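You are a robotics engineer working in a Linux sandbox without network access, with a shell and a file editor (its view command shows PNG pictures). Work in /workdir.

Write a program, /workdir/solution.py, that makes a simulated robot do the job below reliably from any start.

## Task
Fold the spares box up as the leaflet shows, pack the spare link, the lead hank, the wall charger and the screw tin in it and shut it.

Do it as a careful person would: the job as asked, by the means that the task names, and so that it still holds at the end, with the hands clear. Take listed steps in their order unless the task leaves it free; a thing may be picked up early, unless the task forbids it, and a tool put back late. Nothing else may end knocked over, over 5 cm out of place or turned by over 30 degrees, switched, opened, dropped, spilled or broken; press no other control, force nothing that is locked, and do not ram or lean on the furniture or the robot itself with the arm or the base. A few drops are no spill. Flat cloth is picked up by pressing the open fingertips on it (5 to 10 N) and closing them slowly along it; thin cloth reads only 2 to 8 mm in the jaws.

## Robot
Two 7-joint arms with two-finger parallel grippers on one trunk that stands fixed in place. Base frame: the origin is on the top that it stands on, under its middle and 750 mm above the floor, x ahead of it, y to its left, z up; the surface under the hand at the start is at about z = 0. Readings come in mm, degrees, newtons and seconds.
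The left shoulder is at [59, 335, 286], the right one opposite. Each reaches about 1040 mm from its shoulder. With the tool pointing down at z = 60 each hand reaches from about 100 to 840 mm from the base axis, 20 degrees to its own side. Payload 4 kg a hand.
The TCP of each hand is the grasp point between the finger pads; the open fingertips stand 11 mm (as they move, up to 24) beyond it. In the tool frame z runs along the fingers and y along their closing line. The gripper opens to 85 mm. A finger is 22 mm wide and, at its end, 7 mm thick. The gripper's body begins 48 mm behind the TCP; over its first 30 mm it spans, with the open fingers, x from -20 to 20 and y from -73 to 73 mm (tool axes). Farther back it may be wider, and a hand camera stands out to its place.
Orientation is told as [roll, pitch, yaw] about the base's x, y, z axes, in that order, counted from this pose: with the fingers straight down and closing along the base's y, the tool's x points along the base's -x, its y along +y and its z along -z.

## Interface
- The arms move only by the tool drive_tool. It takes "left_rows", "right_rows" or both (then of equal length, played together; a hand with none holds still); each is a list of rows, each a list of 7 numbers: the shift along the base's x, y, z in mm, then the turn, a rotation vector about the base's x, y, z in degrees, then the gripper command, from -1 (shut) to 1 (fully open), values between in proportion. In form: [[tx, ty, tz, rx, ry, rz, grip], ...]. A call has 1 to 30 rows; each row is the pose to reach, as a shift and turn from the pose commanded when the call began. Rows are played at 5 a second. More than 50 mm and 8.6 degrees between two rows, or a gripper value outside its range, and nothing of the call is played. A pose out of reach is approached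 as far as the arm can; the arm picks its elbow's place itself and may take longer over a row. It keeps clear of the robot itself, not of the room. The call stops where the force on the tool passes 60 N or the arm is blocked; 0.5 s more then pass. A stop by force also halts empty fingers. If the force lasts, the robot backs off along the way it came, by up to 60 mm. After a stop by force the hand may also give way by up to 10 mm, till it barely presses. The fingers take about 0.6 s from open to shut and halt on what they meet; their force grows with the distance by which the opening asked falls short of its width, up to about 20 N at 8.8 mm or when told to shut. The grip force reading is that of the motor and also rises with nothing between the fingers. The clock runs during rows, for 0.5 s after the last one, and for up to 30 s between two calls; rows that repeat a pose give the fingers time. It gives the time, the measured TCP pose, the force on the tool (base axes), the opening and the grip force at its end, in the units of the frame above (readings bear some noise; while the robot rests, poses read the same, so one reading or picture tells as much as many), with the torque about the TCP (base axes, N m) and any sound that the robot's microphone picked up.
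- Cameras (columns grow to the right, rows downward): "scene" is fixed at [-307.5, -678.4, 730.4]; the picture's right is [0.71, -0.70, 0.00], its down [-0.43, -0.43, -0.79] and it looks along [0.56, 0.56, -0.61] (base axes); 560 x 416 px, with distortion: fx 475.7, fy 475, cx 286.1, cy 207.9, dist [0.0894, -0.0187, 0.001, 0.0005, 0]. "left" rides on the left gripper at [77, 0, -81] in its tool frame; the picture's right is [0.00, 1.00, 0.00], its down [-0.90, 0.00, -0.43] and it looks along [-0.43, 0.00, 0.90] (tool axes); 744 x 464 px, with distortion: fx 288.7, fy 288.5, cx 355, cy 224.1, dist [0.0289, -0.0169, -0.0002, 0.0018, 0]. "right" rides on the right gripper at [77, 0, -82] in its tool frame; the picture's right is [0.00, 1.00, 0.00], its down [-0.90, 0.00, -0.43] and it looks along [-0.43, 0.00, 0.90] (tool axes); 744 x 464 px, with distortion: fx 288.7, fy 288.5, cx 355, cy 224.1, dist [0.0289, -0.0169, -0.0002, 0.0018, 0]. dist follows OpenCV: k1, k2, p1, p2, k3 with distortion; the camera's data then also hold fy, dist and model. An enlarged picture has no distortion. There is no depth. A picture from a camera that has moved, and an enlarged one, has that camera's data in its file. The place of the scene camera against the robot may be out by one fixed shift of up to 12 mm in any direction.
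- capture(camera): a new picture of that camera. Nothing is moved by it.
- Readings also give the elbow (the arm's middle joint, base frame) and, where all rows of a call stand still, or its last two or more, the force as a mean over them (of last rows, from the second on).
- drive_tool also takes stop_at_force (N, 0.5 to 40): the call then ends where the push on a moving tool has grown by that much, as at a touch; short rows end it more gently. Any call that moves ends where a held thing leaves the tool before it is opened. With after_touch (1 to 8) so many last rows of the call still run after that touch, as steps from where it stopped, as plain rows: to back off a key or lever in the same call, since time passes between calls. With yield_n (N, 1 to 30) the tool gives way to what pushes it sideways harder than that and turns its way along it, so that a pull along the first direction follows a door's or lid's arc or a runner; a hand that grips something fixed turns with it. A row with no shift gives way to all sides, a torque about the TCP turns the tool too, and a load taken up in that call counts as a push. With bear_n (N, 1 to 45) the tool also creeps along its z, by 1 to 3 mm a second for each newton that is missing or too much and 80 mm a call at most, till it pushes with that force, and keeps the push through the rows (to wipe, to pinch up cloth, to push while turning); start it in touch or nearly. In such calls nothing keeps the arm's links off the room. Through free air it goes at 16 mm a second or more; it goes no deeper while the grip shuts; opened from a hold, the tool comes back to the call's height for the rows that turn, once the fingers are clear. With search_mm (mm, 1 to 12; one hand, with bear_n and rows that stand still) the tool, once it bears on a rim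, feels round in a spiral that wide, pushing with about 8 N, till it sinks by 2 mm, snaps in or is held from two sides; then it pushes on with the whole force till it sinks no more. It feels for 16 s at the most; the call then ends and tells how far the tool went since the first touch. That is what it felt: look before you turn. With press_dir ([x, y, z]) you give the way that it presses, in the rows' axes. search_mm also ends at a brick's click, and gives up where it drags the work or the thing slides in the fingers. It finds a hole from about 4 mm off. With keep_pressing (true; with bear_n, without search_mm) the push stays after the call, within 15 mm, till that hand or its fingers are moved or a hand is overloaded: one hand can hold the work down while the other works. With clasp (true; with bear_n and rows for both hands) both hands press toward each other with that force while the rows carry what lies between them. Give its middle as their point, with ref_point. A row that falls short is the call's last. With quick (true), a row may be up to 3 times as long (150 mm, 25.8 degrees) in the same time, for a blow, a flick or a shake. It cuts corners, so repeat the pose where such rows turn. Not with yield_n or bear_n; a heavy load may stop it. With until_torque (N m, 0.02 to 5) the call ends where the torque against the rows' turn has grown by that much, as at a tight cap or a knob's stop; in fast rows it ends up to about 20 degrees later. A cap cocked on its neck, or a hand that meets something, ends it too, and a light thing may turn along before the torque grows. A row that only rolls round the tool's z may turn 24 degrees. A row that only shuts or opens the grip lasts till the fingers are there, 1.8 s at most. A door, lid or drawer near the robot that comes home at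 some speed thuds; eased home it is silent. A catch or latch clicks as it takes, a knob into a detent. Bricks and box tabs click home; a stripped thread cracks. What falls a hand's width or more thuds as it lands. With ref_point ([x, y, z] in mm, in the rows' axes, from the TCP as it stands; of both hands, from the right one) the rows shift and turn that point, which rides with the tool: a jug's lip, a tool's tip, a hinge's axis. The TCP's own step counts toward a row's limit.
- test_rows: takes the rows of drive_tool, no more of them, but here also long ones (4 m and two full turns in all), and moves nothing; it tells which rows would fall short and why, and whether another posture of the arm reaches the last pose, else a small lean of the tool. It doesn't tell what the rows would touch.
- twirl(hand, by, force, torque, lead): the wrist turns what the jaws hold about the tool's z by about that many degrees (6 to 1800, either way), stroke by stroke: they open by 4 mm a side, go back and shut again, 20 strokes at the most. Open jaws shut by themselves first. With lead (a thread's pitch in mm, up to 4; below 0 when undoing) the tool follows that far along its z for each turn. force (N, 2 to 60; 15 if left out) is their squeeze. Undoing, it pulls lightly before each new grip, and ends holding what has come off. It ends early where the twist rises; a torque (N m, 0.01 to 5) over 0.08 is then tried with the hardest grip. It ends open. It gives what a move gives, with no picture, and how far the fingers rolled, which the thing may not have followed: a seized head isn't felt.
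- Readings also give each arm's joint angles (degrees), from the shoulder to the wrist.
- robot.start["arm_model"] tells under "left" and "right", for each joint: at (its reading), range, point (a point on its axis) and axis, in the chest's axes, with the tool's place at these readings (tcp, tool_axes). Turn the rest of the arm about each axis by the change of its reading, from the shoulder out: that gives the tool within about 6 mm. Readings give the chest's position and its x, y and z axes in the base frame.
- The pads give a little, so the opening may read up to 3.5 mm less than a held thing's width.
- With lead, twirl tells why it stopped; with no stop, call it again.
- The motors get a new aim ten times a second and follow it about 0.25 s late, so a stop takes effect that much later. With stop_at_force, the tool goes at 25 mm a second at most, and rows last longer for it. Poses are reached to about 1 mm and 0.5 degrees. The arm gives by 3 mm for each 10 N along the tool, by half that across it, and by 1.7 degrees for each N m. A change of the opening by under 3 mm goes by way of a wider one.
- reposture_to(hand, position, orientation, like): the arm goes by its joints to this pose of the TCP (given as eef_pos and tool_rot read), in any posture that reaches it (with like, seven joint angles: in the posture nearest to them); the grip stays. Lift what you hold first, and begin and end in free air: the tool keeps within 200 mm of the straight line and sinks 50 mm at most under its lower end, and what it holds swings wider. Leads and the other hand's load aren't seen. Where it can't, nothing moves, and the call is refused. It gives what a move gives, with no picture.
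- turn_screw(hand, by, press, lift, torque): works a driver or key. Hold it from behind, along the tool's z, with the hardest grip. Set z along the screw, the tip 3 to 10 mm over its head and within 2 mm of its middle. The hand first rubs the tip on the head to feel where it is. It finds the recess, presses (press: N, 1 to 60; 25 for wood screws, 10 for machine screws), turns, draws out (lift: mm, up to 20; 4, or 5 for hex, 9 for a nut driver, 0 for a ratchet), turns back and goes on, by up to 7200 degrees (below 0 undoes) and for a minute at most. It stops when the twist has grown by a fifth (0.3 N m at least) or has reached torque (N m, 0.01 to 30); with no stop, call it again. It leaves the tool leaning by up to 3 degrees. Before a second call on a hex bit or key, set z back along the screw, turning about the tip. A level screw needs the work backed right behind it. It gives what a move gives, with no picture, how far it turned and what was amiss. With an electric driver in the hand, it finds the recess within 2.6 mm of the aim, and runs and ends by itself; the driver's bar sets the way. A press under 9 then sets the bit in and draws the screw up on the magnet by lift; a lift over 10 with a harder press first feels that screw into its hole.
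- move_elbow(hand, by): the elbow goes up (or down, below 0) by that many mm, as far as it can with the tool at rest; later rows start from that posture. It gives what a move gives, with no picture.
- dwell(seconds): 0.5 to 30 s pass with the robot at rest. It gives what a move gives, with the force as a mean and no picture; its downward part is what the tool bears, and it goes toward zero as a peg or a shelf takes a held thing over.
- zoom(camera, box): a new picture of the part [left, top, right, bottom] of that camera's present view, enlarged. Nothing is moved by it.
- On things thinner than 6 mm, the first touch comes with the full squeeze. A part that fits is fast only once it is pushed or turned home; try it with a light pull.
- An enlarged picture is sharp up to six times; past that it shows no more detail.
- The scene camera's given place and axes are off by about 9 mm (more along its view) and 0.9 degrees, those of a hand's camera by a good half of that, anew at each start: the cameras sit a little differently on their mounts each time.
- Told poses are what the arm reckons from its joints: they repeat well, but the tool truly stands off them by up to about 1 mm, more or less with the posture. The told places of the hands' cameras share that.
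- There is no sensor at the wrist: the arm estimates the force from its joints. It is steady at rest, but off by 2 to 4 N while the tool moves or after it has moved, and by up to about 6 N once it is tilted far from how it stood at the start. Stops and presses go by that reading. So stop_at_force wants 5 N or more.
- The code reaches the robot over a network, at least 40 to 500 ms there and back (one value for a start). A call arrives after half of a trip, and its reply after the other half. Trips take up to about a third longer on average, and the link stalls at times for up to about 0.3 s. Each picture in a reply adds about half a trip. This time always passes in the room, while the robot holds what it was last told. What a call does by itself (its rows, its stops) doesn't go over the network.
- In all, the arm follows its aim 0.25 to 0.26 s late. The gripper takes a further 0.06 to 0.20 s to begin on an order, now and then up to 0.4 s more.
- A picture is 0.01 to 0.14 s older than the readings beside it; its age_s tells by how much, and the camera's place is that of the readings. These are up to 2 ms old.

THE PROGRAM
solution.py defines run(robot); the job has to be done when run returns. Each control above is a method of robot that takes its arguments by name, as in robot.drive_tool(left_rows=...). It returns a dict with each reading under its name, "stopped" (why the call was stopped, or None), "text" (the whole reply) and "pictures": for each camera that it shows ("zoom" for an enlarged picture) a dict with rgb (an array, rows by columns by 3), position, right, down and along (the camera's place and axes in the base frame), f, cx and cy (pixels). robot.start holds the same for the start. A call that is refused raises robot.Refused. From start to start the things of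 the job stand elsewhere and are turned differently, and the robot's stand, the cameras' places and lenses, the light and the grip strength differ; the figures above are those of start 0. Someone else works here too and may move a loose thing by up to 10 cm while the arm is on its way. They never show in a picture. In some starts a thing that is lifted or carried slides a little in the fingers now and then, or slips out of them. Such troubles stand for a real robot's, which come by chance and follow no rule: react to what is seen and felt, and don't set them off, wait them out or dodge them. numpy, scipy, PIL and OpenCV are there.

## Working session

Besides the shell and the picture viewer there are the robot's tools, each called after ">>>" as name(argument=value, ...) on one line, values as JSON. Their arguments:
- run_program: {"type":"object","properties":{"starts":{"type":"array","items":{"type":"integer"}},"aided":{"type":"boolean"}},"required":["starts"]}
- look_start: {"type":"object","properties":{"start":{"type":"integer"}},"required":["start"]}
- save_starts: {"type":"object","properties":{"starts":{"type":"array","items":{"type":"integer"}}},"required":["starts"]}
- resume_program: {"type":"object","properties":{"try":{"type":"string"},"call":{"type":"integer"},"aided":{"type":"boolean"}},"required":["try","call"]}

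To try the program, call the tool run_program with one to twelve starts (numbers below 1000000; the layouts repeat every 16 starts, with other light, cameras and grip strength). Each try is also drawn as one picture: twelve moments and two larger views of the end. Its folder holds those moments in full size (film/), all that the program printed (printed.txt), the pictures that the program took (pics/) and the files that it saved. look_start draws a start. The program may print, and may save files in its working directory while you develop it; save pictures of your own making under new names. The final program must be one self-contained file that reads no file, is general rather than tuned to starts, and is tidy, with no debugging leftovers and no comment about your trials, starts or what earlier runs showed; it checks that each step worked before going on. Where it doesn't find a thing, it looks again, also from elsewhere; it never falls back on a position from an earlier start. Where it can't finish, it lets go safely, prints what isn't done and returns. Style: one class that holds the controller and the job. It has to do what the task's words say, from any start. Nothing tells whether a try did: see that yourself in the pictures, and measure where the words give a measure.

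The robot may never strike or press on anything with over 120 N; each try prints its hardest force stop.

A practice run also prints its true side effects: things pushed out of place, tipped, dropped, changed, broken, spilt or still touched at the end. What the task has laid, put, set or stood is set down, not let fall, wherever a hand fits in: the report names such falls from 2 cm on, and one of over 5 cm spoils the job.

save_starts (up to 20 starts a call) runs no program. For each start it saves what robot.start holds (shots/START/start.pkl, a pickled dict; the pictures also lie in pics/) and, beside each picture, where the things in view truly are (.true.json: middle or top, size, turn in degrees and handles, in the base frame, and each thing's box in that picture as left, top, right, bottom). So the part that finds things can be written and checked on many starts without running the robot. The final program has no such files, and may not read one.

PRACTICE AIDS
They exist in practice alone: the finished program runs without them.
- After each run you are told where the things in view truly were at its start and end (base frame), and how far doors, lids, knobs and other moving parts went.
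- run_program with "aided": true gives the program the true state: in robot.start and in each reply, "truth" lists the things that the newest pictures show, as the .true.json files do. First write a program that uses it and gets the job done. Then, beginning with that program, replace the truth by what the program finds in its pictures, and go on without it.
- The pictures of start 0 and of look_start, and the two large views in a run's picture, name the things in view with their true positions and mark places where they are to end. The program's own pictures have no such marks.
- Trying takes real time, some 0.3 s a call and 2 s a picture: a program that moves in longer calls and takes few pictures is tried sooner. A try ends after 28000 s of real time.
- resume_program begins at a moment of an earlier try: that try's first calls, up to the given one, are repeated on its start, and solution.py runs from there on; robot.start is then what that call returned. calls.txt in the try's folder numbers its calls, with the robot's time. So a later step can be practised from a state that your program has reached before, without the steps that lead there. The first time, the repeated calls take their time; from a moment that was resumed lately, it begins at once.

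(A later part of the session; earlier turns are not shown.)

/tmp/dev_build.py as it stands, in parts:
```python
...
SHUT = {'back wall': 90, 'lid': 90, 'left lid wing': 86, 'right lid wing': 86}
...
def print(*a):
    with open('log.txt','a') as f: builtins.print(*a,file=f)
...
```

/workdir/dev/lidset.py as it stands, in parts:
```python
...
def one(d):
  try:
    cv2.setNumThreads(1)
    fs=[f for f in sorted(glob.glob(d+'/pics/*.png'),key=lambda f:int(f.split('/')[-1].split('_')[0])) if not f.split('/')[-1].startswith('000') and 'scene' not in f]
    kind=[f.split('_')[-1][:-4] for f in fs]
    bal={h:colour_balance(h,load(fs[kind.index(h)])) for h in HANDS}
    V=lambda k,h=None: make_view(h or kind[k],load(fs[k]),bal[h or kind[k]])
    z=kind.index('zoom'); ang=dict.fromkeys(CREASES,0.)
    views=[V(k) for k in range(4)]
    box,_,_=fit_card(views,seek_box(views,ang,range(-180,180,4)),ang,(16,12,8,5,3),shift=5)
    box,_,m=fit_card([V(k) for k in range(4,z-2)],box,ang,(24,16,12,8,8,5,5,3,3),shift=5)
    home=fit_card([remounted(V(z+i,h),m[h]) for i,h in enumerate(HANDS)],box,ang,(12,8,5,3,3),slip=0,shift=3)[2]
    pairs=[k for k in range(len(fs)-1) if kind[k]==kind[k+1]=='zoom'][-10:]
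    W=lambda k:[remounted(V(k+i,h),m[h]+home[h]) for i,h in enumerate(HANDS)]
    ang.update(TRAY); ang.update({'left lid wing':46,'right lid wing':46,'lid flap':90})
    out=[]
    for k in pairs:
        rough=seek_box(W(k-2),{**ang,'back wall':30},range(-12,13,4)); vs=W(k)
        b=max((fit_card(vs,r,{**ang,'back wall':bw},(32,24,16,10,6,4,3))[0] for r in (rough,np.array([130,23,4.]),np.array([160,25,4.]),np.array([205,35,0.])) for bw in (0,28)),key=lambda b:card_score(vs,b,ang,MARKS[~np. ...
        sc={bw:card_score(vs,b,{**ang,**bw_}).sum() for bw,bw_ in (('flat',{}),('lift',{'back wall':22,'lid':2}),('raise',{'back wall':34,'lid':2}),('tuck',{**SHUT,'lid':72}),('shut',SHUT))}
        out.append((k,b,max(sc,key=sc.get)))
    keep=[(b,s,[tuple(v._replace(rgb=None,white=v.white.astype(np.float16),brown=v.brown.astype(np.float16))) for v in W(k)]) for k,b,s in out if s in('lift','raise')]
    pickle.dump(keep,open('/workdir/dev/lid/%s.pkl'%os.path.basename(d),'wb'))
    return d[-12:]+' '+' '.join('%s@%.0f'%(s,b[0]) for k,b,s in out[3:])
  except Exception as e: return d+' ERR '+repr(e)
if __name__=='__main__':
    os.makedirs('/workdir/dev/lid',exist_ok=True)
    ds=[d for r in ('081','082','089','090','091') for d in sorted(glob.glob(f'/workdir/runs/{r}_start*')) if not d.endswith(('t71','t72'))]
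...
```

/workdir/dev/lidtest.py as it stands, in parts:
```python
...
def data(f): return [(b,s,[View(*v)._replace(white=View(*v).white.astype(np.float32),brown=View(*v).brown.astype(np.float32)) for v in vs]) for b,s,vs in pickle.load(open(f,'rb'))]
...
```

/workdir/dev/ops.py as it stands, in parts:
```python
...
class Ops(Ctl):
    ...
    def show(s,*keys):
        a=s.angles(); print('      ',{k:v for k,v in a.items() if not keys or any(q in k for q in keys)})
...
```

View /workdir/dev/seq.png

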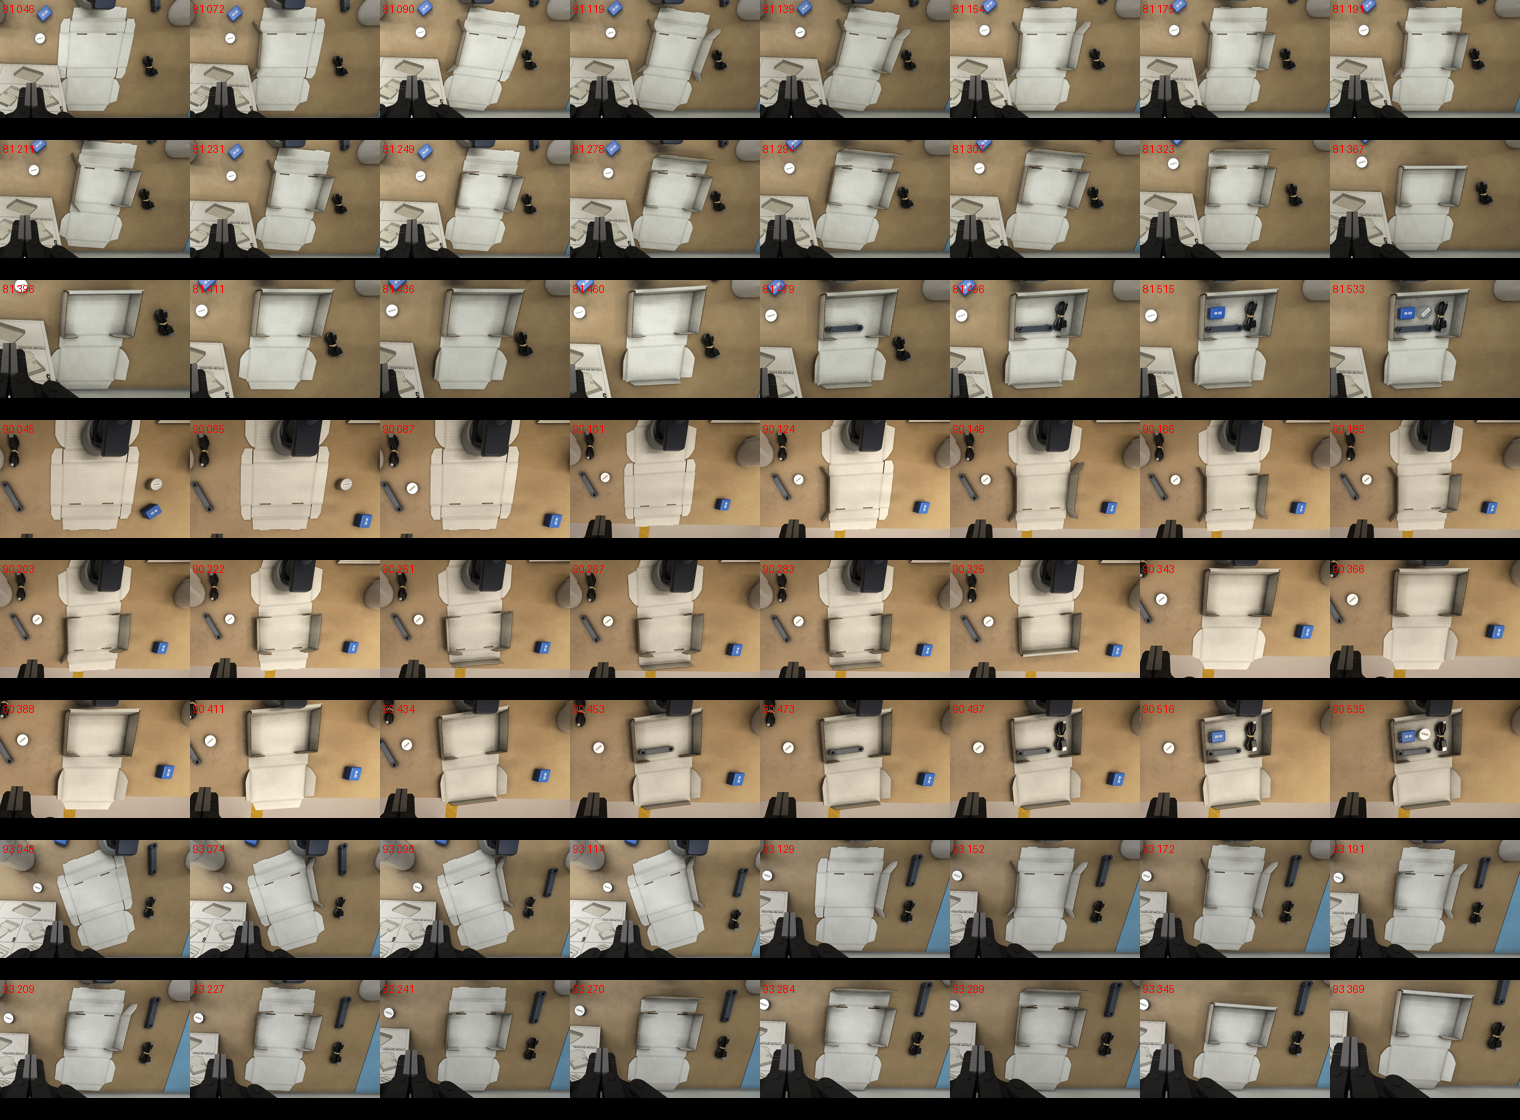

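```bash
cd /workdir; export OMP_NUM_THREADS=1 OPENBLAS_NUM_THREADS=1; sed -e "s/if s in('lift','raise')\]/]/" -e "s#dev/lid/#dev/lid2/#; s#dev/lid'#dev/lid2'#" -e "s#^    ds=.*#    ds=['/workdir/runs/091_start103','/workdir/runs/091_start110','/workdir/runs/090_start94','/workdir/runs/081_start74']#" dev/lidset.py > dev/lidset2.py; python3 dev/lidset2.py >/dev/null; cat > dev/d3.py <<'E'
from dev.lidtest import *
import src_bak12.final_v2 as OLD
T={**SHUT,'lid':72}
for f,seq,a0 in (('091_start103',((-4,T,(205,35,0)),(-3,{},(205,35,0)),(-2,T,None),(-1,SHUT,None)),(34,4)),('091_start110',((-1,T,(215,35,0)),),(33,20)),
                 ('090_start94',((-4,{},(215,35,0)),(-3,T,None),(-2,SHUT,None),(-1,SHUT,None)),(33,10)),('081_start74',((-4,{},(215,35,0)),(-3,T,None),(-2,SHUT,None),(-1,SHUT,None)),(33,10))):
    D=data('/workdir/dev/lid2/%s.pkl'%f)
    for name,rb in (('old',OLD.read_box),('new',read_box)):
        a={**ang,'back wall':a0[0],'lid':a0[1]}; out=[]
        for k,hoped,rough in seq:
            b,a,q=rb(D[k][2],b if rough is None else np.array(rough,float),a,hoped,loose)
            if q<.45:
                o=rb(D[k][2],D[k][0],a,hoped,loose)
                if o[2]>q+.1: b,a,q=o
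            out.append('%s %s q%.2f'%(b.round(),show(a),q))
        print(f[4:],name,' | '.join(out))
E
python3 -m dev.d3
```

```text
start103 old [187.  35.   9.] (44,17 f89 w47,45) q0.93 | [201.  35.  -0.] (43,17 f89 w47,45) q0.95 | [200.  36.  -0.] (92,68 f91 w87,87) q0.90 | [201.  37.   0.] (92,90 f91 w86,86) q0.83
start103 new [187.  35.   9.] (44,17 f89 w47,45) q0.93 | [201.  35.  -0.] (43,17 f89 w47,45) q0.95 | [200.  36.  -0.] (92,68 f91 w87,87) q0.90 | [201.  37.   0.] (92,90 f91 w86,86) q0.83
start110 old [213.  37.  -0.] (3,82 f91 w46,45) q0.55
start110 new [213.  37.  -0.] (32,20 f16 w46,45) q0.58
start94 old [215.  34.   0.] (31,10 f91 w46,46) q0.61 | [214.  34.   1.] (91,73 f91 w86,87) q0.91 | [215.  35.   2.] (87,81 f91 w86,87) q0.86 | [218.  35.   3.] (90,90 f91 w86,86) q0.76
start94 new [215.  34.   0.] (31,10 f91 w46,46) q0.61 | [214.  34.   1.] (91,73 f91 w86,87) q0.91 | [215.  35.   2.] (87,81 f91 w86,87) q0.86 | [218.  35.   3.] (90,90 f91 w86,86) q0.76
start74 old [216.  35.   0.] (35,18 f89 w45,46) q0.69 | [213.  35.   1.] (91,73 f89 w86,86) q0.93 | [214.  36.   2.] (86,81 f89 w87,87) q0.86 | [216.  37.   2.] (91,90 f89 w86,86) q0.78
start74 new [216.  35.   0.] (35,18 f89 w45,46) q0.69 | [213.  35.   1.] (91,73 f89 w86,86) q0.93 | [214.  36.   2.] (86,81 f89 w87,87) q0.86 | [216.  37.   2.] (91,90 f89 w86,86) q0.78
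```

```bash
cd /workdir; ls; wc solution.py; awk '{ if (length($0) > 150) print FILENAME": "FNR": "length($0) }' solution.py; python3 -c "import solution; print('ok')"; cd src; cat [a-y]_*.py | cmp - ../solution.py && echo same; cp ../solution.py ../src_bak12/final_v3.py
```

```text
__pycache__
dev
fake.py
final_v1.py
lg.sh
mk.sh
mk2.sh
mon.py
off.py
pics
runs
shots
sm.sh
solution.py
src
src_bak1
src_bak10
src_bak11
src_bak12
src_bak2
src_bak3
src_bak4
src_bak5
src_bak6
src_bak7
src_bak8
src_bak9
start0
 1678 11931 93016 solution.py
ok
same
```

```bash
cd /workdir; diff src_bak12/final_v2.py solution.py; grep -n "open(\|imwrite\|truth\|pickle\|savez\|np.save" solution.py | head
```

```text
535c535,536
<                 best = other if other[0] > score + 10 else best
---
>                 doubt = 10 + min(5 * abs(other[2]['lid'] - angles['lid']), 80)     # a bent lid looks much like a raised back wall
>                 best = other if other[0] > score + doubt else best
1269c1270
<                  for x, z in [self.on_lid(slope, 90, *spin((width, 0), self.angles['lid flap']) + (LID, 0))]]
---
>                  for x, z in [self.on_lid(slope, 90, *spin((width, 0), max(self.angles['lid flap'], 85)) + (LID, 0))]]
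1599c1600,1605
<         self.until(f'fold the {name}', lambda: self.angles[name] + (name == 'inner wall') * self.angles['wall top'] >= least, act)
---
>         def bend():
>             """The crease next to it counts too, as far as it moves the same edge."""
>             beside = {'inner wall': self.angles['wall top'], 'back wall': self.angles['lid'] * LID / (WALL + LID)}
>             return self.angles[name] + beside.get(name, 0)
> 
>         self.until(f'fold the {name}', lambda: bend() >= least, act)
```

>>> run_program(starts=[130,131,138,142,146,158,129,136])

```text
start 130: the program ran to its end; ended at 1243 s after 502 calls; force stops 0; side effects: none; picture: runs/093_start130/film.png
truly, at the start (base frame, mm): spares box middle [161.0, -3.0, 2.0], turned 91.0 degrees; spare link middle [208.0, -195.0, 8.0], turned 178.0 degrees; spares box inside top [159.0, -3.0, 3.0], turned 91.0 degrees; lead hank middle [42.0, -208.0, 11.0], turned 150.0 degrees; wall charger middle [270.0, 207.0, 11.0], turned 126.0 degrees; screw tin middle [88.0, 246.0, 9.0], turned 84.0 degrees; spares box left front ear middle [249.0, -117.0, 2.0], turned to 0.0 degrees (shut 90.0, open 0.0); spares box right front ear middle [246.0, 113.0, 2.0], turned to 0.0 degrees (shut 90.0, open 0.0); spares box inner wall middle [291.0, -1.0, 2.0], turned to 0.0 degrees (shut 90.0, open 0.0); spares box wall top middle [269.0, -2.0, 2.0], turned to -0.0 degrees (shut 90.0, open 0.0); spares box front wall middle [247.0, -2.0, 2.0], turned to -0.0 degrees (shut 90.0, open 0.0); spares box right side middle [159.0, 113.0, 2.0], turned to 0.0 degrees (shut 90.0, open 0.0); spares box left side middle [162.0, -119.0, 2.0], turned to 0.0 degrees (shut 90.0, open 0.0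)
truly, at the end (base frame, mm): spares box middle [210.0, 36.0, 2.0], turned -88.0 degrees; spares box inside top [212.0, 36.0, 3.0], turned -88.0 degrees; spares box left lid wing middle [209.0, 129.0, 25.0], turned to 86.8 degrees (shut 90.0, open 0.0); spares box left side middle [207.0, 133.0, 21.0], turned to 88.9 degrees (shut 90.0, open 0.0); spares box lid middle [215.0, 36.0, 39.0], turned to 89.8 degrees (shut 90.0, open 0.0); spares box right lid wing middle [215.0, -57.0, 25.0], turned to 86.8 degrees (shut 90.0, open 0.0); spares box right side middle [213.0, -61.0, 21.0], turned to 88.8 degrees (shut 90.0, open 0.0); spares box wall top middle [147.0, 34.0, 40.0], turned to 87.6 degrees (shut 90.0, open 0.0); spares box lid flap middle [154.0, 34.0, 24.0], turned to 90.5 degrees (shut 90.0, open 0.0); spares box right front ear middle [149.0, -39.0, 21.0], turned to 89.5 degrees (shut 90.0, open 0.0); spares box right back ear middle [276.0, -37.0, 21.0], turned to 90.0 degrees (shut 90.0, open 0.0); spares box inner wall middle [150.0, 34.0, 21.0], turned to 91.3 degrees (shut 90.0, open 0.0); spares box back wall middle [276.0, 38.0, 21.0], turned to 90.7 degrees (shut 90.0, open 0.0); spares box front wall middle [143.0, 34.0, 21.0], turned to 89.2 degrees (shut 90.0, open 0.0)
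truly, parts that move: spares box left front ear turns from 90 (shut) to 0 (open) degrees: 0 at the start, -77.3 to 165.6 on the way, 89.5 at the end; spares box right front ear turns from 90 (shut) to 0 (open) degrees: 0 at the start, -59.5 to 163.5 on the way, 89.5 at the end; spares box inner wall turns from 90 (shut) to 0 (open) degrees: 0 at the start, 0 to 153.1 on the way, 91.3 at the end; spares box wall top turns from 90 (shut) to 0 (open) degrees: -0 at the start, -0 to 90.5 on the way, 87.6 at the end; spares box front wall turns from 90 (shut) to 0 (open) degrees: -0 at the start, -0.2 to 90.8 on the way, 89.2 at the end; spares box right side turns from 90 (shut) to 0 (open) degrees: 0 at the start, 0 to 156.1 on the way, 88.8 at the end; spares box left side turns from 90 (shut) to 0 (open) degrees: 0 at the start, 0 to 160.5 on the way, 88.9 at the end; spares box right back ear turns from 90 (shut) to 0 (open) degrees: 0 at the start, -59.5 to 172 on the way, 90 at the end
The box is folded, packed and shut.

start 131: the program ran to its end; ended at 1365 s after 540 calls; force stops 0; side effects: none; picture: runs/093_start131/film.png
truly, at the start (base frame, mm): spares box middle [166.0, -21.0, 2.0], turned 86.0 degrees; spare link middle [236.0, -241.0, 8.0], turned 164.0 degrees; spares box inside top [165.0, -21.0, 3.0], turned 86.0 degrees; lead hank middle [43.0, -215.0, 11.0], turned 146.0 degrees; wall charger middle [152.0, 163.0, 11.0], turned 111.0 degrees; screw tin middle [73.0, 227.0, 9.0], turned 84.0 degrees; spares box inner wall middle [296.0, -31.0, 2.0], turned to 0.0 degrees (shut 90.0, open 0.0); spares box right front ear middle [262.0, 87.0, 2.0], turned to 0.0 degrees (shut 90.0, open 0.0); spares box wall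 top middle [274.0, -30.0, 2.0], turned to -0.0 degrees (shut 90.0, open 0.0); spares box front wall middle [252.0, -28.0, 2.0], turned to -0.0 degrees (shut 90.0, open 0.0); spares box left front ear middle [244.0, -143.0, 2.0], turned to 0.0 degrees (shut 90.0, open 0.0); spares box right side middle [175.0, 94.0, 2.0], turned to 0.0 degrees (shut 90.0, open 0.0)
truly, at the end (base frame, mm): spares box middle [210.0, 37.0, 2.0], turned -90.0 degrees; spares box inside top [211.0, 37.0, 3.0], turned -90.0 degrees; spares box left lid wing middle [211.0, 129.0, 25.0], turned to 86.9 degrees (shut 90.0, open 0.0); spares box left side middle [209.0, 133.0, 21.0], turned to 89.3 degrees (shut 90.0, open 0.0); spares box lid middle [214.0, 37.0, 39.0], turned to 90.2 degrees (shut 90.0, open 0.0); spares box right lid wing middle [213.0, -56.0, 25.0], turned to 86.9 degrees (shut 90.0, open 0.0); spares box wall top middle [146.0, 36.0, 39.0], turned to 92.5 degrees (shut 90.0, open 0.0); spares box right side middle [211.0, -60.0, 21.0], turned to 89.3 degrees (shut 90.0, open 0.0); spares box lid flap middle [153.0, 36.0, 23.0], turned to 90.2 degrees (shut 90.0, open 0.0); spares box right back ear middle [274.0, -38.0, 21.0], turned to 90.1 degrees (shut 90.0, open 0.0); spares box right front ear middle [147.0, -37.0, 21.0], turned to 89.5 degrees (shut 90.0, open 0.0); spares box inner wall middle [150.0, 36.0, 21.0], turned to 86.4 degrees (shut 90.0, open 0.0); spares box back wall middle [276.0, 37.0, 21.0], turned to 90.7 degrees (shut 90.0, open 0.0); spares box front wall middle [143.0, 36.0, 21.0], turned to 89.2 degrees (shut 90.0, open 0.0); box leaflet middle [-113.0, 340.0, 133.0], turned 94.0 degrees
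truly, parts that move: spares box inner wall turns from 90 (shut) to 0 (open) degrees: 0 at the start, 0 to 152.2 on the way, 86.4 at the end; spares box right front ear turns from 90 (shut) to 0 (open) degrees: 0 at the start, -72.5 to 159.7 on the way, 89.5 at the end; spares box wall top turns from 90 (shut) to 0 (open) degrees: -0 at the start, -0 to 95.3 on the way, 92.5 at the end; spares box front wall turns from 90 (shut) to 0 (open) degrees: -0 at the start, -0.2 to 90.8 on the way, 89.2 at the end; spares box left front ear turns from 90 (shut) to 0 (open) degrees: 0 at the start, -78.5 to 165 on the way, 89.5 at the end; spares box right side turns from 90 (shut) to 0 (open) degrees: 0 at the start, 0 to 159.9 on the way, 89.3 at the end; spares box right back ear turns from 90 (shut) to 0 (open) degrees: 0 at the start, -72.5 to 172 on the way, 90.1 at the end; spares box right lid wing turns from 90 (shut) to 0 (open) degrees: 0 at the start, 0 to 95.4 on the way, 86.9 at the end
While trying to fold the left side: the hand has missed the wall charger.
The box is folded, packed and shut.

start 138: the program ran to its end; ended at 1529 s after 574 calls; force stops 0; side effects: none; picture: runs/093_start138/film.png
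truly, at the start (base frame, mm): spares box middle [136.0, -2.0, 2.0], turned 92.0 degrees; spare link middle [177.0, -259.0, 8.0], turned -150.0 degrees; spares box inside top [134.0, -2.0, 3.0], turned 92.0 degrees; lead hank middle [41.0, -251.0, 11.0], turned 178.0 degrees; wall charger middle [218.0, 193.0, 11.0], turned 129.0 degrees; screw tin middle [133.0, 185.0, 9.0], turned 99.0 degrees; spares box right front ear middle [219.0, 116.0, 2.0], turned to 0.0 degrees (shut 90.0, open 0.0); spares box inner wall middle [266.0, 2.0, 2.0], turned to 0.0 degrees (shut 90.0, open 0.0); spares box wall top middle [244.0, 1.0, 2.0], turned to -0.0 degrees (shut 90.0, open 0.0); spares box front wall middle [222.0, 0.0, 2.0], turned to -0.0 degrees (shut 90.0, open 0.0); spares box left front ear middle [226.0, -115.0, 2.0], turned to 0.0 degrees (shut 90.0, open 0.0); spares box right side middle [133.0, 113.0, 2.0], turned to 0.0 degrees (shut 90.0, open 0.0)
truly, at the end (base frame, mm): spares box middle [210.0, 36.0, 2.0], turned -89.0 degrees; spares box inside top [211.0, 36.0, 3.0], turned -89.0 degrees; spares box left lid wing middle [210.0, 128.0, 25.0], turned to 86.9 degrees (shut 90.0, open 0.0); spares box left side middle [208.0, 132.0, 21.0], turned to 89.3 degrees (shut 90.0, open 0.0); spares box lid middle [214.0, 36.0, 39.0], turned to 90.2 degrees (shut 90.0, open 0.0); spares box right lid wing middle [214.0, -57.0, 25.0], turned to 86.8 degrees (shut 90.0, open 0.0); spares box right side middle [212.0, -61.0, 21.0], turned to 89.0 degrees (shut 90.0, open 0.0); spares box wall top middle [146.0, 34.0, 40.0], turned to 88.3 degrees (shut 90.0, open 0.0); spares box lid flap middle [153.0, 34.0, 23.0], turned to 90.3 degrees (shut 90.0, open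 0.0); spares box right front ear middle [148.0, -39.0, 21.0], turned to 89.5 degrees (shut 90.0, open 0.0); spares box right back ear middle [274.0, -38.0, 21.0], turned to 90.1 degrees (shut 90.0, open 0.0); spares box inner wall middle [150.0, 34.0, 21.0], turned to 90.6 degrees (shut 90.0, open 0.0); spares box back wall middle [276.0, 37.0, 21.0], turned to 90.7 degrees (shut 90.0, open 0.0); spares box front wall middle [143.0, 34.0, 21.0], turned to 89.2 degrees (shut 90.0, open 0.0)
truly, parts that move: spares box right front ear turns from 90 (shut) to 0 (open) degrees: 0 at the start, -75.3 to 164.2 on the way, 89.5 at the end; spares box inner wall turns from 90 (shut) to 0 (open) degrees: 0 at the start, 0 to 154.6 on the way, 90.6 at the end; spares box wall top turns from 90 (shut) to 0 (open) degrees: -0 at the start, -0 to 90.9 on the way, 88.3 at the end; spares box front wall turns from 90 (shut) to 0 (open) degrees: -0 at the start, -0.2 to 90.8 on the way, 89.2 at the end; spares box left front ear turns from 90 (shut) to 0 (open) degrees: 0 at the start, -71 to 165.5 on the way, 89.5 at the end; spares box right side turns from 90 (shut) to 0 (open) degrees: 0 at the start, 0 to 160.5 on the way, 89 at the end; spares box right back ear turns from 90 (shut) to 0 (open) degrees: 0 at the start, -75.3 to 172 on the way, 90.1 at the end; spares box back wall turns from 90 (shut) to 0 (open) degrees: -0 at the start, -2.7 to 90.7 on the way, 90.7 at the end
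While trying to pack the lead hank: the left hand has no free way.
While trying to pack the wall charger: the hand has missed the wall charger.
The box is folded, packed and shut.

start 142: the program ran to its end; ended at 1417 s after 554 calls; force stops 0; side effects: none; picture: runs/093_start142/film.png
truly, at the start (base frame, mm): spares box middle [186.0, -5.0, 2.0], turned 84.0 degrees; spare link middle [175.0, -209.0, 8.0], turned -147.0 degrees; spares box inside top [185.0, -4.0, 3.0], turned 84.0 degrees; lead hank middle [20.0, -185.0, 11.0], turned -179.0 degrees; wall charger middle [170.0, 177.0, 11.0], turned 86.0 degrees; screw tin middle [118.0, 194.0, 9.0], turned 92.0 degrees; spares box right front ear middle [285.0, 101.0, 2.0], turned to 0.0 degrees (shut 90.0, open 0.0); spares box left front ear middle [260.0, -129.0, 2.0], turned to 0.0 degrees (shut 90.0, open 0.0); spares box inner wall middle [316.0, -19.0, 2.0], turned to 0.0 degrees (shut 90.0, open 0.0); spares box wall top middle [294.0, -16.0, 2.0], turned to -0.0 degrees (shut 90.0, open 0.0); spares box right side middle [199.0, 110.0, 2.0], turned to 0.0 degrees (shut 90.0, open 0.0); spares box front wall middle [272.0, -14.0, 2.0], turned to -0.0 degrees (shut 90.0, open 0.0); spares box left side middle [174.0, -120.0, 2.0], turned to 0.0 degrees (shut 90.0, open 0.0)
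truly, at the end (base frame, mm): spares box middle [209.0, 36.0, 2.0], turned -89.0 degrees; spares box inside top [211.0, 36.0, 3.0], turned -89.0 degrees; spares box left lid wing middle [210.0, 129.0, 25.0], turned to 86.8 degrees (shut 90.0, open 0.0); spares box left side middle [208.0, 133.0, 21.0], turned to 89.1 degrees (shut 90.0, open 0.0); spares box lid middle [214.0, 36.0, 39.0], turned to 90.1 degrees (shut 90.0, open 0.0); spares box right lid wing middle [212.0, -57.0, 25.0], turned to 86.8 degrees (shut 90.0, open 0.0); spares box right side middle [210.0, -61.0, 21.0], turned to 89.1 degrees (shut 90.0, open 0.0); spares box wall top middle [146.0, 35.0, 40.0], turned to 90.3 degrees (shut 90.0, open 0.0); spares box lid flap middle [153.0, 35.0, 23.0], turned to 90.2 degrees (shut 90.0, open 0.0); spares box right back ear middle [273.0, -39.0, 21.0], turned to 90.1 degrees (shut 90.0, open 0.0); spares box right front ear middle [146.0, -38.0, 21.0], turned to 89.5 degrees (shut 90.0, open 0.0); spares box inner wall middle [149.0, 35.0, 21.0], turned to 88.6 degrees (shut 90.0, open 0.0); spares box back wall middle [275.0, 36.0, 21.0], turned to 90.7 degrees (shut 90.0, open 0.0); spares box front wall middle [142.0, 35.0, 21.0], turned to 89.2 degrees (shut 90.0, open 0.0); box leaflet middle [-123.0, 339.0, 133.0], turned 89.0 degrees
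truly, parts that move: spares box right front ear turns from 90 (shut) to 0 (open) degrees: 0 at the start, -73.4 to 161.6 on the way, 89.5 at the end; spares box left front ear turns from 90 (shut) to 0 (open) degrees: 0 at the start, -55.7 to 163.9 on the way, 89.5 at the end; spares box inner wall turns from 90 (shut) to 0 (open) degrees: 0 at the start, 0 to 152 on the way, 88.6 at the end; spares box wall top turns from 90 (shut) to 0 (open) degrees: -0 at the start, -0 to 92.8 on the way, 90.3 at the end; spares box right side turns from 90 (shut) to 0 (open) degrees: 0 at the start, 0 to 160.1 on the way, 89.1 at the end; spares box front wall turns from 90 (shut) to 0 (open) degrees: -0 at the start, -0.2 to 90.7 on the way, 89.2 at the end; spares box left side turns from 90 (shut) to 0 (open) degrees: 0 at the start, -0.1 to 155.1 on the way, 89.1 at the end; spares box right back ear turns from 90 (shut) to 0 (open) degrees: 0 at the start, -73.4 to 172 on the way, 90.1 at the end
While trying to fold the right back ear: the hand has lost what it held.
While trying to fold the left lid wing: the hand has lost what it held.
The box is folded, packed and shut.

start 146: the program ran to its end; ended at 1258 s after 501 calls; force stops 0; side effects: none; picture: runs/093_start146/film.png
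truly, at the start (base frame, mm): spares box middle [161.0, -3.0, 2.0], turned 91.0 degrees; spare link middle [208.0, -195.0, 8.0], turned 178.0 degrees; spares box inside top [159.0, -3.0, 3.0], turned 91.0 degrees; lead hank middle [42.0, -208.0, 11.0], turned 150.0 degrees; wall charger middle [270.0, 207.0, 11.0], turned 126.0 degrees; screw tin middle [88.0, 246.0, 9.0], turned 84.0 degrees; spares box right front ear middle [246.0, 113.0, 2.0], turned to 0.0 degrees (shut 90.0, open 0.0); spares box inner wall middle [291.0, -1.0, 2.0], turned to 0.0 degrees (shut 90.0, open 0.0); spares box wall top middle [269.0, -2.0, 2.0], turned to -0.0 degrees (shut 90.0, open 0.0); spares box front wall middle [247.0, -2.0, 2.0], turned to -0.0 degrees (shut 90.0, open 0.0); spares box left front ear middle [249.0, -117.0, 2.0], turned to 0.0 degrees (shut 90.0, open 0.0); spares box right side middle [159.0, 113.0, 2.0], turned to 0.0 degrees (shut 90.0, open 0.0)
truly, at the end (base frame, mm): spares box middle [209.0, 36.0, 2.0], turned -88.0 degrees; spares box inside top [211.0, 36.0, 3.0], turned -88.0 degrees; spares box left lid wing middle [209.0, 129.0, 25.0], turned to 86.8 degrees (shut 90.0, open 0.0); spares box left side middle [207.0, 133.0, 21.0], turned to 89.0 degrees (shut 90.0, open 0.0); spares box lid middle [214.0, 36.0, 39.0], turned to 90.0 degrees (shut 90.0, open 0.0); spares box right lid wing middle [214.0, -57.0, 25.0], turned to 86.9 degrees (shut 90.0, open 0.0); spares box right side middle [212.0, -61.0, 21.0], turned to 89.2 degrees (shut 90.0, open 0.0); spares box wall top middle [146.0, 34.0, 40.0], turned to 89.0 degrees (shut 90.0, open 0.0); spares box lid flap middle [153.0, 34.0, 23.0], turned to 90.4 degrees (shut 90.0,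 open 0.0); spares box right front ear middle [148.0, -39.0, 21.0], turned to 89.5 degrees (shut 90.0, open 0.0); spares box back wall middle [276.0, 38.0, 21.0], turned to 90.7 degrees (shut 90.0, open 0.0); spares box right back ear middle [275.0, -37.0, 21.0], turned to 90.1 degrees (shut 90.0, open 0.0); spares box inner wall middle [150.0, 34.0, 21.0], turned to 89.9 degrees (shut 90.0, open 0.0); spares box front wall middle [143.0, 34.0, 21.0], turned to 89.2 degrees (shut 90.0, open 0.0)
truly, parts that move: spares box right front ear turns from 90 (shut) to 0 (open) degrees: 0 at the start, -78.6 to 166.6 on the way, 89.5 at the end; spares box inner wall turns from 90 (shut) to 0 (open) degrees: 0 at the start, 0 to 149.7 on the way, 89.9 at the end; spares box wall top turns from 90 (shut) to 0 (open) degrees: -0 at the start, -0 to 91.7 on the way, 89 at the end; spares box front wall turns from 90 (shut) to 0 (open) degrees: -0 at the start, -0.3 to 90.8 on the way, 89.2 at the end; spares box left front ear turns from 90 (shut) to 0 (open) degrees: 0 at the start, -73 to 158.6 on the way, 89.5 at the end; spares box right side turns from 90 (shut) to 0 (open) degrees: 0 at the start, 0 to 160.8 on the way, 89.2 at the end; spares box right back ear turns from 90 (shut) to 0 (open) degrees: 0 at the start, -78.6 to 172 on the way, 90.1 at the end; spares box back wall turns from 90 (shut) to 0 (open) degrees: -0 at the start, -2.9 to 90.7 on the way, 90.7 at the end
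The box is folded, packed and shut.

start 158: the program ran to its end; ended at 1381 s after 542 calls; force stops 0; side effects: none; picture: runs/093_start158/film.png
truly, at the start (base frame, mm): spares box middle [186.0, -5.0, 2.0], turned 84.0 degrees; spare link middle [175.0, -209.0, 8.0], turned -147.0 degrees; spares box inside top [185.0, -4.0, 3.0], turned 84.0 degrees; lead hank middle [20.0, -185.0, 11.0], turned -179.0 degrees; wall charger middle [170.0, 177.0, 11.0], turned 86.0 degrees; screw tin middle [118.0, 194.0, 9.0], turned 92.0 degrees; spares box right front ear middle [285.0, 101.0, 2.0], turned to 0.0 degrees (shut 90.0, open 0.0); spares box inner wall middle [316.0, -19.0, 2.0], turned to 0.0 degrees (shut 90.0, open 0.0); spares box wall top middle [294.0, -16.0, 2.0], turned to -0.0 degrees (shut 90.0, open 0.0); spares box front wall middle [272.0, -14.0, 2.0], turned to -0.0 degrees (shut 90.0, open 0.0); spares box right side middle [199.0, 110.0, 2.0], turned to 0.0 degrees (shut 90.0, open 0.0); spares box left front ear middle [260.0, -129.0, 2.0], turned to 0.0 degrees (shut 90.0, open 0.0)
truly, at the end (base frame, mm): spares box middle [211.0, 37.0, 2.0], turned -89.0 degrees; spares box inside top [212.0, 37.0, 3.0], turned -89.0 degrees; spares box left lid wing middle [211.0, 130.0, 25.0], turned to 86.8 degrees (shut 90.0, open 0.0); spares box left side middle [209.0, 134.0, 21.0], turned to 89.0 degrees (shut 90.0, open 0.0); spares box lid middle [215.0, 37.0, 39.0], turned to 90.0 degrees (shut 90.0, open 0.0); spares box right lid wing middle [214.0, -56.0, 25.0], turned to 86.9 degrees (shut 90.0, open 0.0); spares box wall top middle [147.0, 36.0, 40.0], turned to 90.2 degrees (shut 90.0, open 0.0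); spares box right side middle [212.0, -60.0, 21.0], turned to 89.5 degrees (shut 90.0, open 0.0); spares box lid flap middle [154.0, 36.0, 23.0], turned to 90.3 degrees (shut 90.0, open 0.0); spares box inner wall middle [151.0, 36.0, 21.0], turned to 88.7 degrees (shut 90.0, open 0.0); spares box right front ear middle [148.0, -37.0, 21.0], turned to 89.5 degrees (shut 90.0, open 0.0); spares box back wall middle [277.0, 38.0, 21.0], turned to 90.6 degrees (shut 90.0, open 0.0); spares box right back ear middle [275.0, -37.0, 21.0], turned to 90.1 degrees (shut 90.0, open 0.0); spares box front wall middle [144.0, 36.0, 21.0], turned to 89.2 degrees (shut 90.0, open 0.0); box leaflet middle [-123.0, 339.0, 133.0], turned 89.0 degrees
truly, parts that move: spares box right front ear turns from 90 (shut) to 0 (open) degrees: 0 at the start, -77.9 to 165 on the way, 89.5 at the end; spares box inner wall turns from 90 (shut) to 0 (open) degrees: 0 at the start, 0 to 148.5 on the way, 88.7 at the end; spares box wall top turns from 90 (shut) to 0 (open) degrees: -0 at the start, -0 to 92.9 on the way, 90.2 at the end; spares box front wall turns from 90 (shut) to 0 (open) degrees: -0 at the start, -0.2 to 90.8 on the way, 89.2 at the end; spares box right side turns from 90 (shut) to 0 (open) degrees: 0 at the start, 0 to 160.6 on the way, 89.5 at the end; spares box left front ear turns from 90 (shut) to 0 (open) degrees: 0 at the start, -78.1 to 166 on the way, 89.5 at the end; spares box right back ear turns from 90 (shut) to 0 (open) degrees: 0 at the start, -77.9 to 172 on the way, 90.1 at the end; spares box right lid wing turns from 90 (shut) to 0 (open) degrees: 0 at the start, 0 to 99.2 on the way, 86.9 at the end
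The box is folded, packed and shut.

start 129: the program ran to its end; ended at 1256 s after 536 calls; force stops 0; side effects: none; picture: runs/093_start129/film.png
truly, at the start (base frame, mm): spares box middle [194.0, 44.0, 2.0], turned -90.0 degrees; spare link middle [9.0, 217.0, 8.0], turned 17.0 degrees; spares box inside top [196.0, 44.0, 3.0], turned -90.0 degrees; lead hank middle [254.0, 259.0, 11.0], turned 26.0 degrees; wall charger middle [68.0, -147.0, 11.0], turned -50.0 degrees; screw tin middle [149.0, -161.0, 9.0], turned -74.0 degrees; spares box right lid wing middle [363.0, -63.0, 2.0], turned to 0.0 degrees (shut 90.0, open 0.0); spares box right back ear middle [279.0, -71.0, 2.0], turned to 0.0 degrees (shut 90.0, open 0.0); spares box lid middle [361.0, 43.0, 2.0], turned to -0.0 degrees (shut 90.0, open 0.0); box leaflet middle [340.0, -305.0, 133.0], turned -92.0 degrees; spares box lid flap middle [437.0, 43.0, 2.0], turned to 0.0 degrees (shut 90.0, open 0.0); spares box back wall middle [280.0, 44.0, 2.0], turned to -0.0 degrees (shut 90.0, open 0.0); spares box right side middle [194.0, -71.0, 2.0], turned to 0.0 degrees (shut 90.0, open 0.0); spares box left lid wing middle [364.0, 149.0, 2.0], turned to 0.0 degrees (shut 90.0, open 0.0); spares box left back ear middle [280.0, 159.0, 2.0], turned to 0.0 degrees (shut 90.0, open 0.0); spares box right front ear middle [107.0, -71.0, 2.0], turned to 0.0 degrees (shut 90.0, open 0.0)
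truly, at the end (base frame, mm): spares box middle [200.0, 70.0, 2.0], turned -97.0 degrees; spares box inside top [202.0, 69.0, 3.0], turned -97.0 degrees; box leaflet middle [340.0, -305.0, 133.0], turned -92.0 degrees; spares box left lid wing middle [213.0, 161.0, 25.0], turned to 86.8 degrees (shut 90.0, open 0.0); spares box left side middle [211.0, 166.0, 21.0], turned to 88.9 degrees (shut 90.0, open 0.0); spares box lid middle [205.0, 69.0, 39.0], turned to 89.8 degrees (shut 90.0, open 0.0); spares box wall top middle [137.0, 77.0, 40.0], turned to 88.5 degrees (shut 90.0, open 0.0); spares box lid flap middle [144.0, 76.0, 24.0], turned to 90.6 degrees (shut 90.0, open 0.0); spares box inner wall middle [141.0, 76.0, 21.0], turned to 90.4 degrees (shut 90.0, open 0.0); spares box front wall middle [134.0, 77.0, 21.0], turned to 89.2 degrees (shut 90.0, open 0.0); spares box back wall middle [266.0, 62.0, 21.0], turned to 90.7 degrees (shut 90.0, open 0.0); spares box right lid wing middle [192.0, -23.0, 25.0], turned to 86.8 degrees (shut 90.0, open 0.0); spares box right side middle [189.0, -27.0, 21.0], turned to 88.8 degrees (shut 90.0, open 0.0); spares box right back ear middle [254.0, -12.0, 21.0], turned to 90.1 degrees (shut 90.0, open 0.0); spares box right front ear middle [129.0, 4.0, 21.0], turned to 89.5 degrees (shut 90.0, open 0.0)
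truly, parts that move: spares box right lid wing turns from 90 (shut) to 0 (open) degrees: 0 at the start, 0 to 97.9 on the way, 86.8 at the end; spares box right back ear turns from 90 (shut) to 0 (open) degrees: 0 at the start, -77.6 to 171.7 on the way, 90.1 at the end; spares box lid turns from 90 (shut) to 0 (open) degrees: -0 at the start, -0.1 to 89.8 on the way, 89.8 at the end; spares box lid flap turns from 90 (shut) to 0 (open) degrees: 0 at the start, 0 to 172 on the way, 90.6 at the end; spares box back wall turns from 90 (shut) to 0 (open) degrees: -0 at the start, -0.9 to 90.7 on the way, 90.7 at the end; spares box right side turns from 90 (shut) to 0 (open) degrees: 0 at the start, 0 to 160.6 on the way, 88.8 at the end; spares box left lid wing turns from 90 (shut) to 0 (open) degrees: 0 at the start, 0 to 92.5 on the way, 86.8 at the end; spares box left back ear turns from 90 (shut) to 0 (open) degrees: 0 at the start, -71.2 to 172 on the way, 90.1 at the end
The box is folded, packed and shut.

start 136: the program ran to its end; ended at 1246 s after 545 calls; force stops 0; side effects: none; picture: runs/093_start136/film.png
truly, at the start (base frame, mm): spares box middle [165.0, -33.0, 2.0], turned -81.0 degrees; spare link middle [16.0, 169.0, 8.0], turned 32.0 degrees; spares box inside top [167.0, -33.0, 3.0], turned -81.0 degrees; lead hank middle [164.0, 216.0, 11.0], turned -6.0 degrees; wall charger middle [7.0, -178.0, 11.0], turned -107.0 degrees; screw tin middle [167.0, -264.0, 9.0], turned -126.0 degrees; box leaflet middle [346.0, -382.0, 133.0], turned -80.0 degrees; spares box left lid wing middle [314.0, 99.0, 2.0], turned to 0.0 degrees (shut 90.0, open 0.0); spares box right lid wing middle [349.0, -110.0, 2.0],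 turned to 0.0 degrees (shut 90.0, open 0.0); spares box lid flap middle [404.0, 6.0, 2.0], turned to 0.0 degrees (shut 90.0, open 0.0); spares box lid middle [329.0, -6.0, 2.0], turned to -0.0 degrees (shut 90.0, open 0.0); spares box right back ear middle [267.0, -133.0, 2.0], turned to 0.0 degrees (shut 90.0, open 0.0); spares box left back ear middle [230.0, 95.0, 2.0], turned to 0.0 degrees (shut 90.0, open 0.0); spares box back wall middle [250.0, -19.0, 2.0], turned to -0.0 degrees (shut 90.0, open 0.0); spares box right side middle [184.0, -147.0, 2.0], turned to 0.0 degrees (shut 90.0, open 0.0); spares box left side middle [146.0, 81.0, 2.0], turned to 0.0 degrees (shut 90.0, open 0.0)
truly, at the end (base frame, mm): spares box middle [198.0, 37.0, 2.0], turned -89.0 degrees; spares box inside top [200.0, 37.0, 3.0], turned -89.0 degrees; spares box left lid wing middle [199.0, 130.0, 24.0], turned to 86.9 degrees (shut 90.0, open 0.0); spares box left side middle [196.0, 134.0, 21.0], turned to 89.1 degrees (shut 90.0, open 0.0); spares box lid middle [203.0, 37.0, 38.0], turned to 90.4 degrees (shut 90.0, open 0.0); spares box right lid wing middle [202.0, -56.0, 24.0], turned to 86.8 degrees (shut 90.0, open 0.0); spares box right side middle [200.0, -60.0, 21.0], turned to 89.1 degrees (shut 90.0, open 0.0); spares box wall top middle [134.0, 36.0, 40.0], turned to 90.6 degrees (shut 90.0, open 0.0); box leaflet middle [346.0, -382.0, 133.0], turned -80.0 degrees; spares box back wall middle [264.0, 38.0, 21.0], turned to 90.7 degrees (shut 90.0, open 0.0); spares box right back ear middle [263.0, -37.0, 21.0], turned to 90.1 degrees (shut 90.0, open 0.0); spares box lid flap middle [142.0, 36.0, 22.0], turned to 90.6 degrees (shut 90.0, open 0.0); spares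 box right front ear middle [136.0, -38.0, 21.0], turned to 89.5 degrees (shut 90.0, open 0.0); spares box inner wall middle [138.0, 36.0, 21.0], turned to 88.3 degrees (shut 90.0, open 0.0); spares box front wall middle [131.0, 36.0, 21.0], turned to 89.2 degrees (shut 90.0, open 0.0)
truly, parts that move: spares box left lid wing turns from 90 (shut) to 0 (open) degrees: 0 at the start, 0 to 97.1 on the way, 86.9 at the end; spares box right lid wing turns from 90 (shut) to 0 (open) degrees: 0 at the start, 0 to 86.8 on the way, 86.8 at the end; spares box lid flap turns from 90 (shut) to 0 (open) degrees: 0 at the start, 0 to 172 on the way, 90.6 at the end; spares box lid turns from 90 (shut) to 0 (open) degrees: -0 at the start, -0.2 to 90.4 on the way, 90.4 at the end; spares box right back ear turns from 90 (shut) to 0 (open) degrees: 0 at the start, -76.5 to 172 on the way, 90.1 at the end; spares box left back ear turns from 90 (shut) to 0 (open) degrees: 0 at the start, -77.3 to 172 on the way, 90.2 at the end; spares box back wall turns from 90 (shut) to 0 (open) degrees: -0 at the start, -0.5 to 90.7 on the way, 90.7 at the end; spares box right side turns from 90 (shut) to 0 (open) degrees: 0 at the start, 0 to 160.3 on the way, 89.1 at the end
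While trying to pack the spare link: a finger has met something beside the spare link.
The box is folded, packed and shut.
```

```bash
cd /workdir; python3 dev/ends.py 093; ls runs/093_start130 | head; cat dev/ends.py
```

```text
calls.txt
film
film.png
pics
printed.txt
solution.py
import glob,sys
from PIL import Image, ImageDraw
run=sys.argv[1]
ds=sorted([d for d in glob.glob(f"/workdir/runs/{run}_start*") if glob.glob(d+"/pics/*_zoom.png")],key=lambda d:int(d.split('start')[-1]))
W,H=380,236
im=Image.new('RGB',(W*4,H*((len(ds)*3+3)//4+0) ))
im=Image.new('RGB',(W*4,H*((len(ds)+1)//2)))
for k,d in enumerate(ds):
    z=sorted(glob.glob(d+'/pics/*_zoom.png'),key=lambda f:int(f.split('/')[-1].split('_')[0]))
    for c,f in enumerate((z[-9],z[-1])):
        a=Image.open(f); a.thumbnail((W,H)); x,y=((k%2)*2+c)*W,(k//2)*H
        im.paste(a,(x,y)); ImageDraw.Draw(im).text((x+3,y+3),d.split('_')[-1]+' '+f.split('/')[-1],fill=(255,255,0))
im.save('/workdir/dev/ends.png')
```

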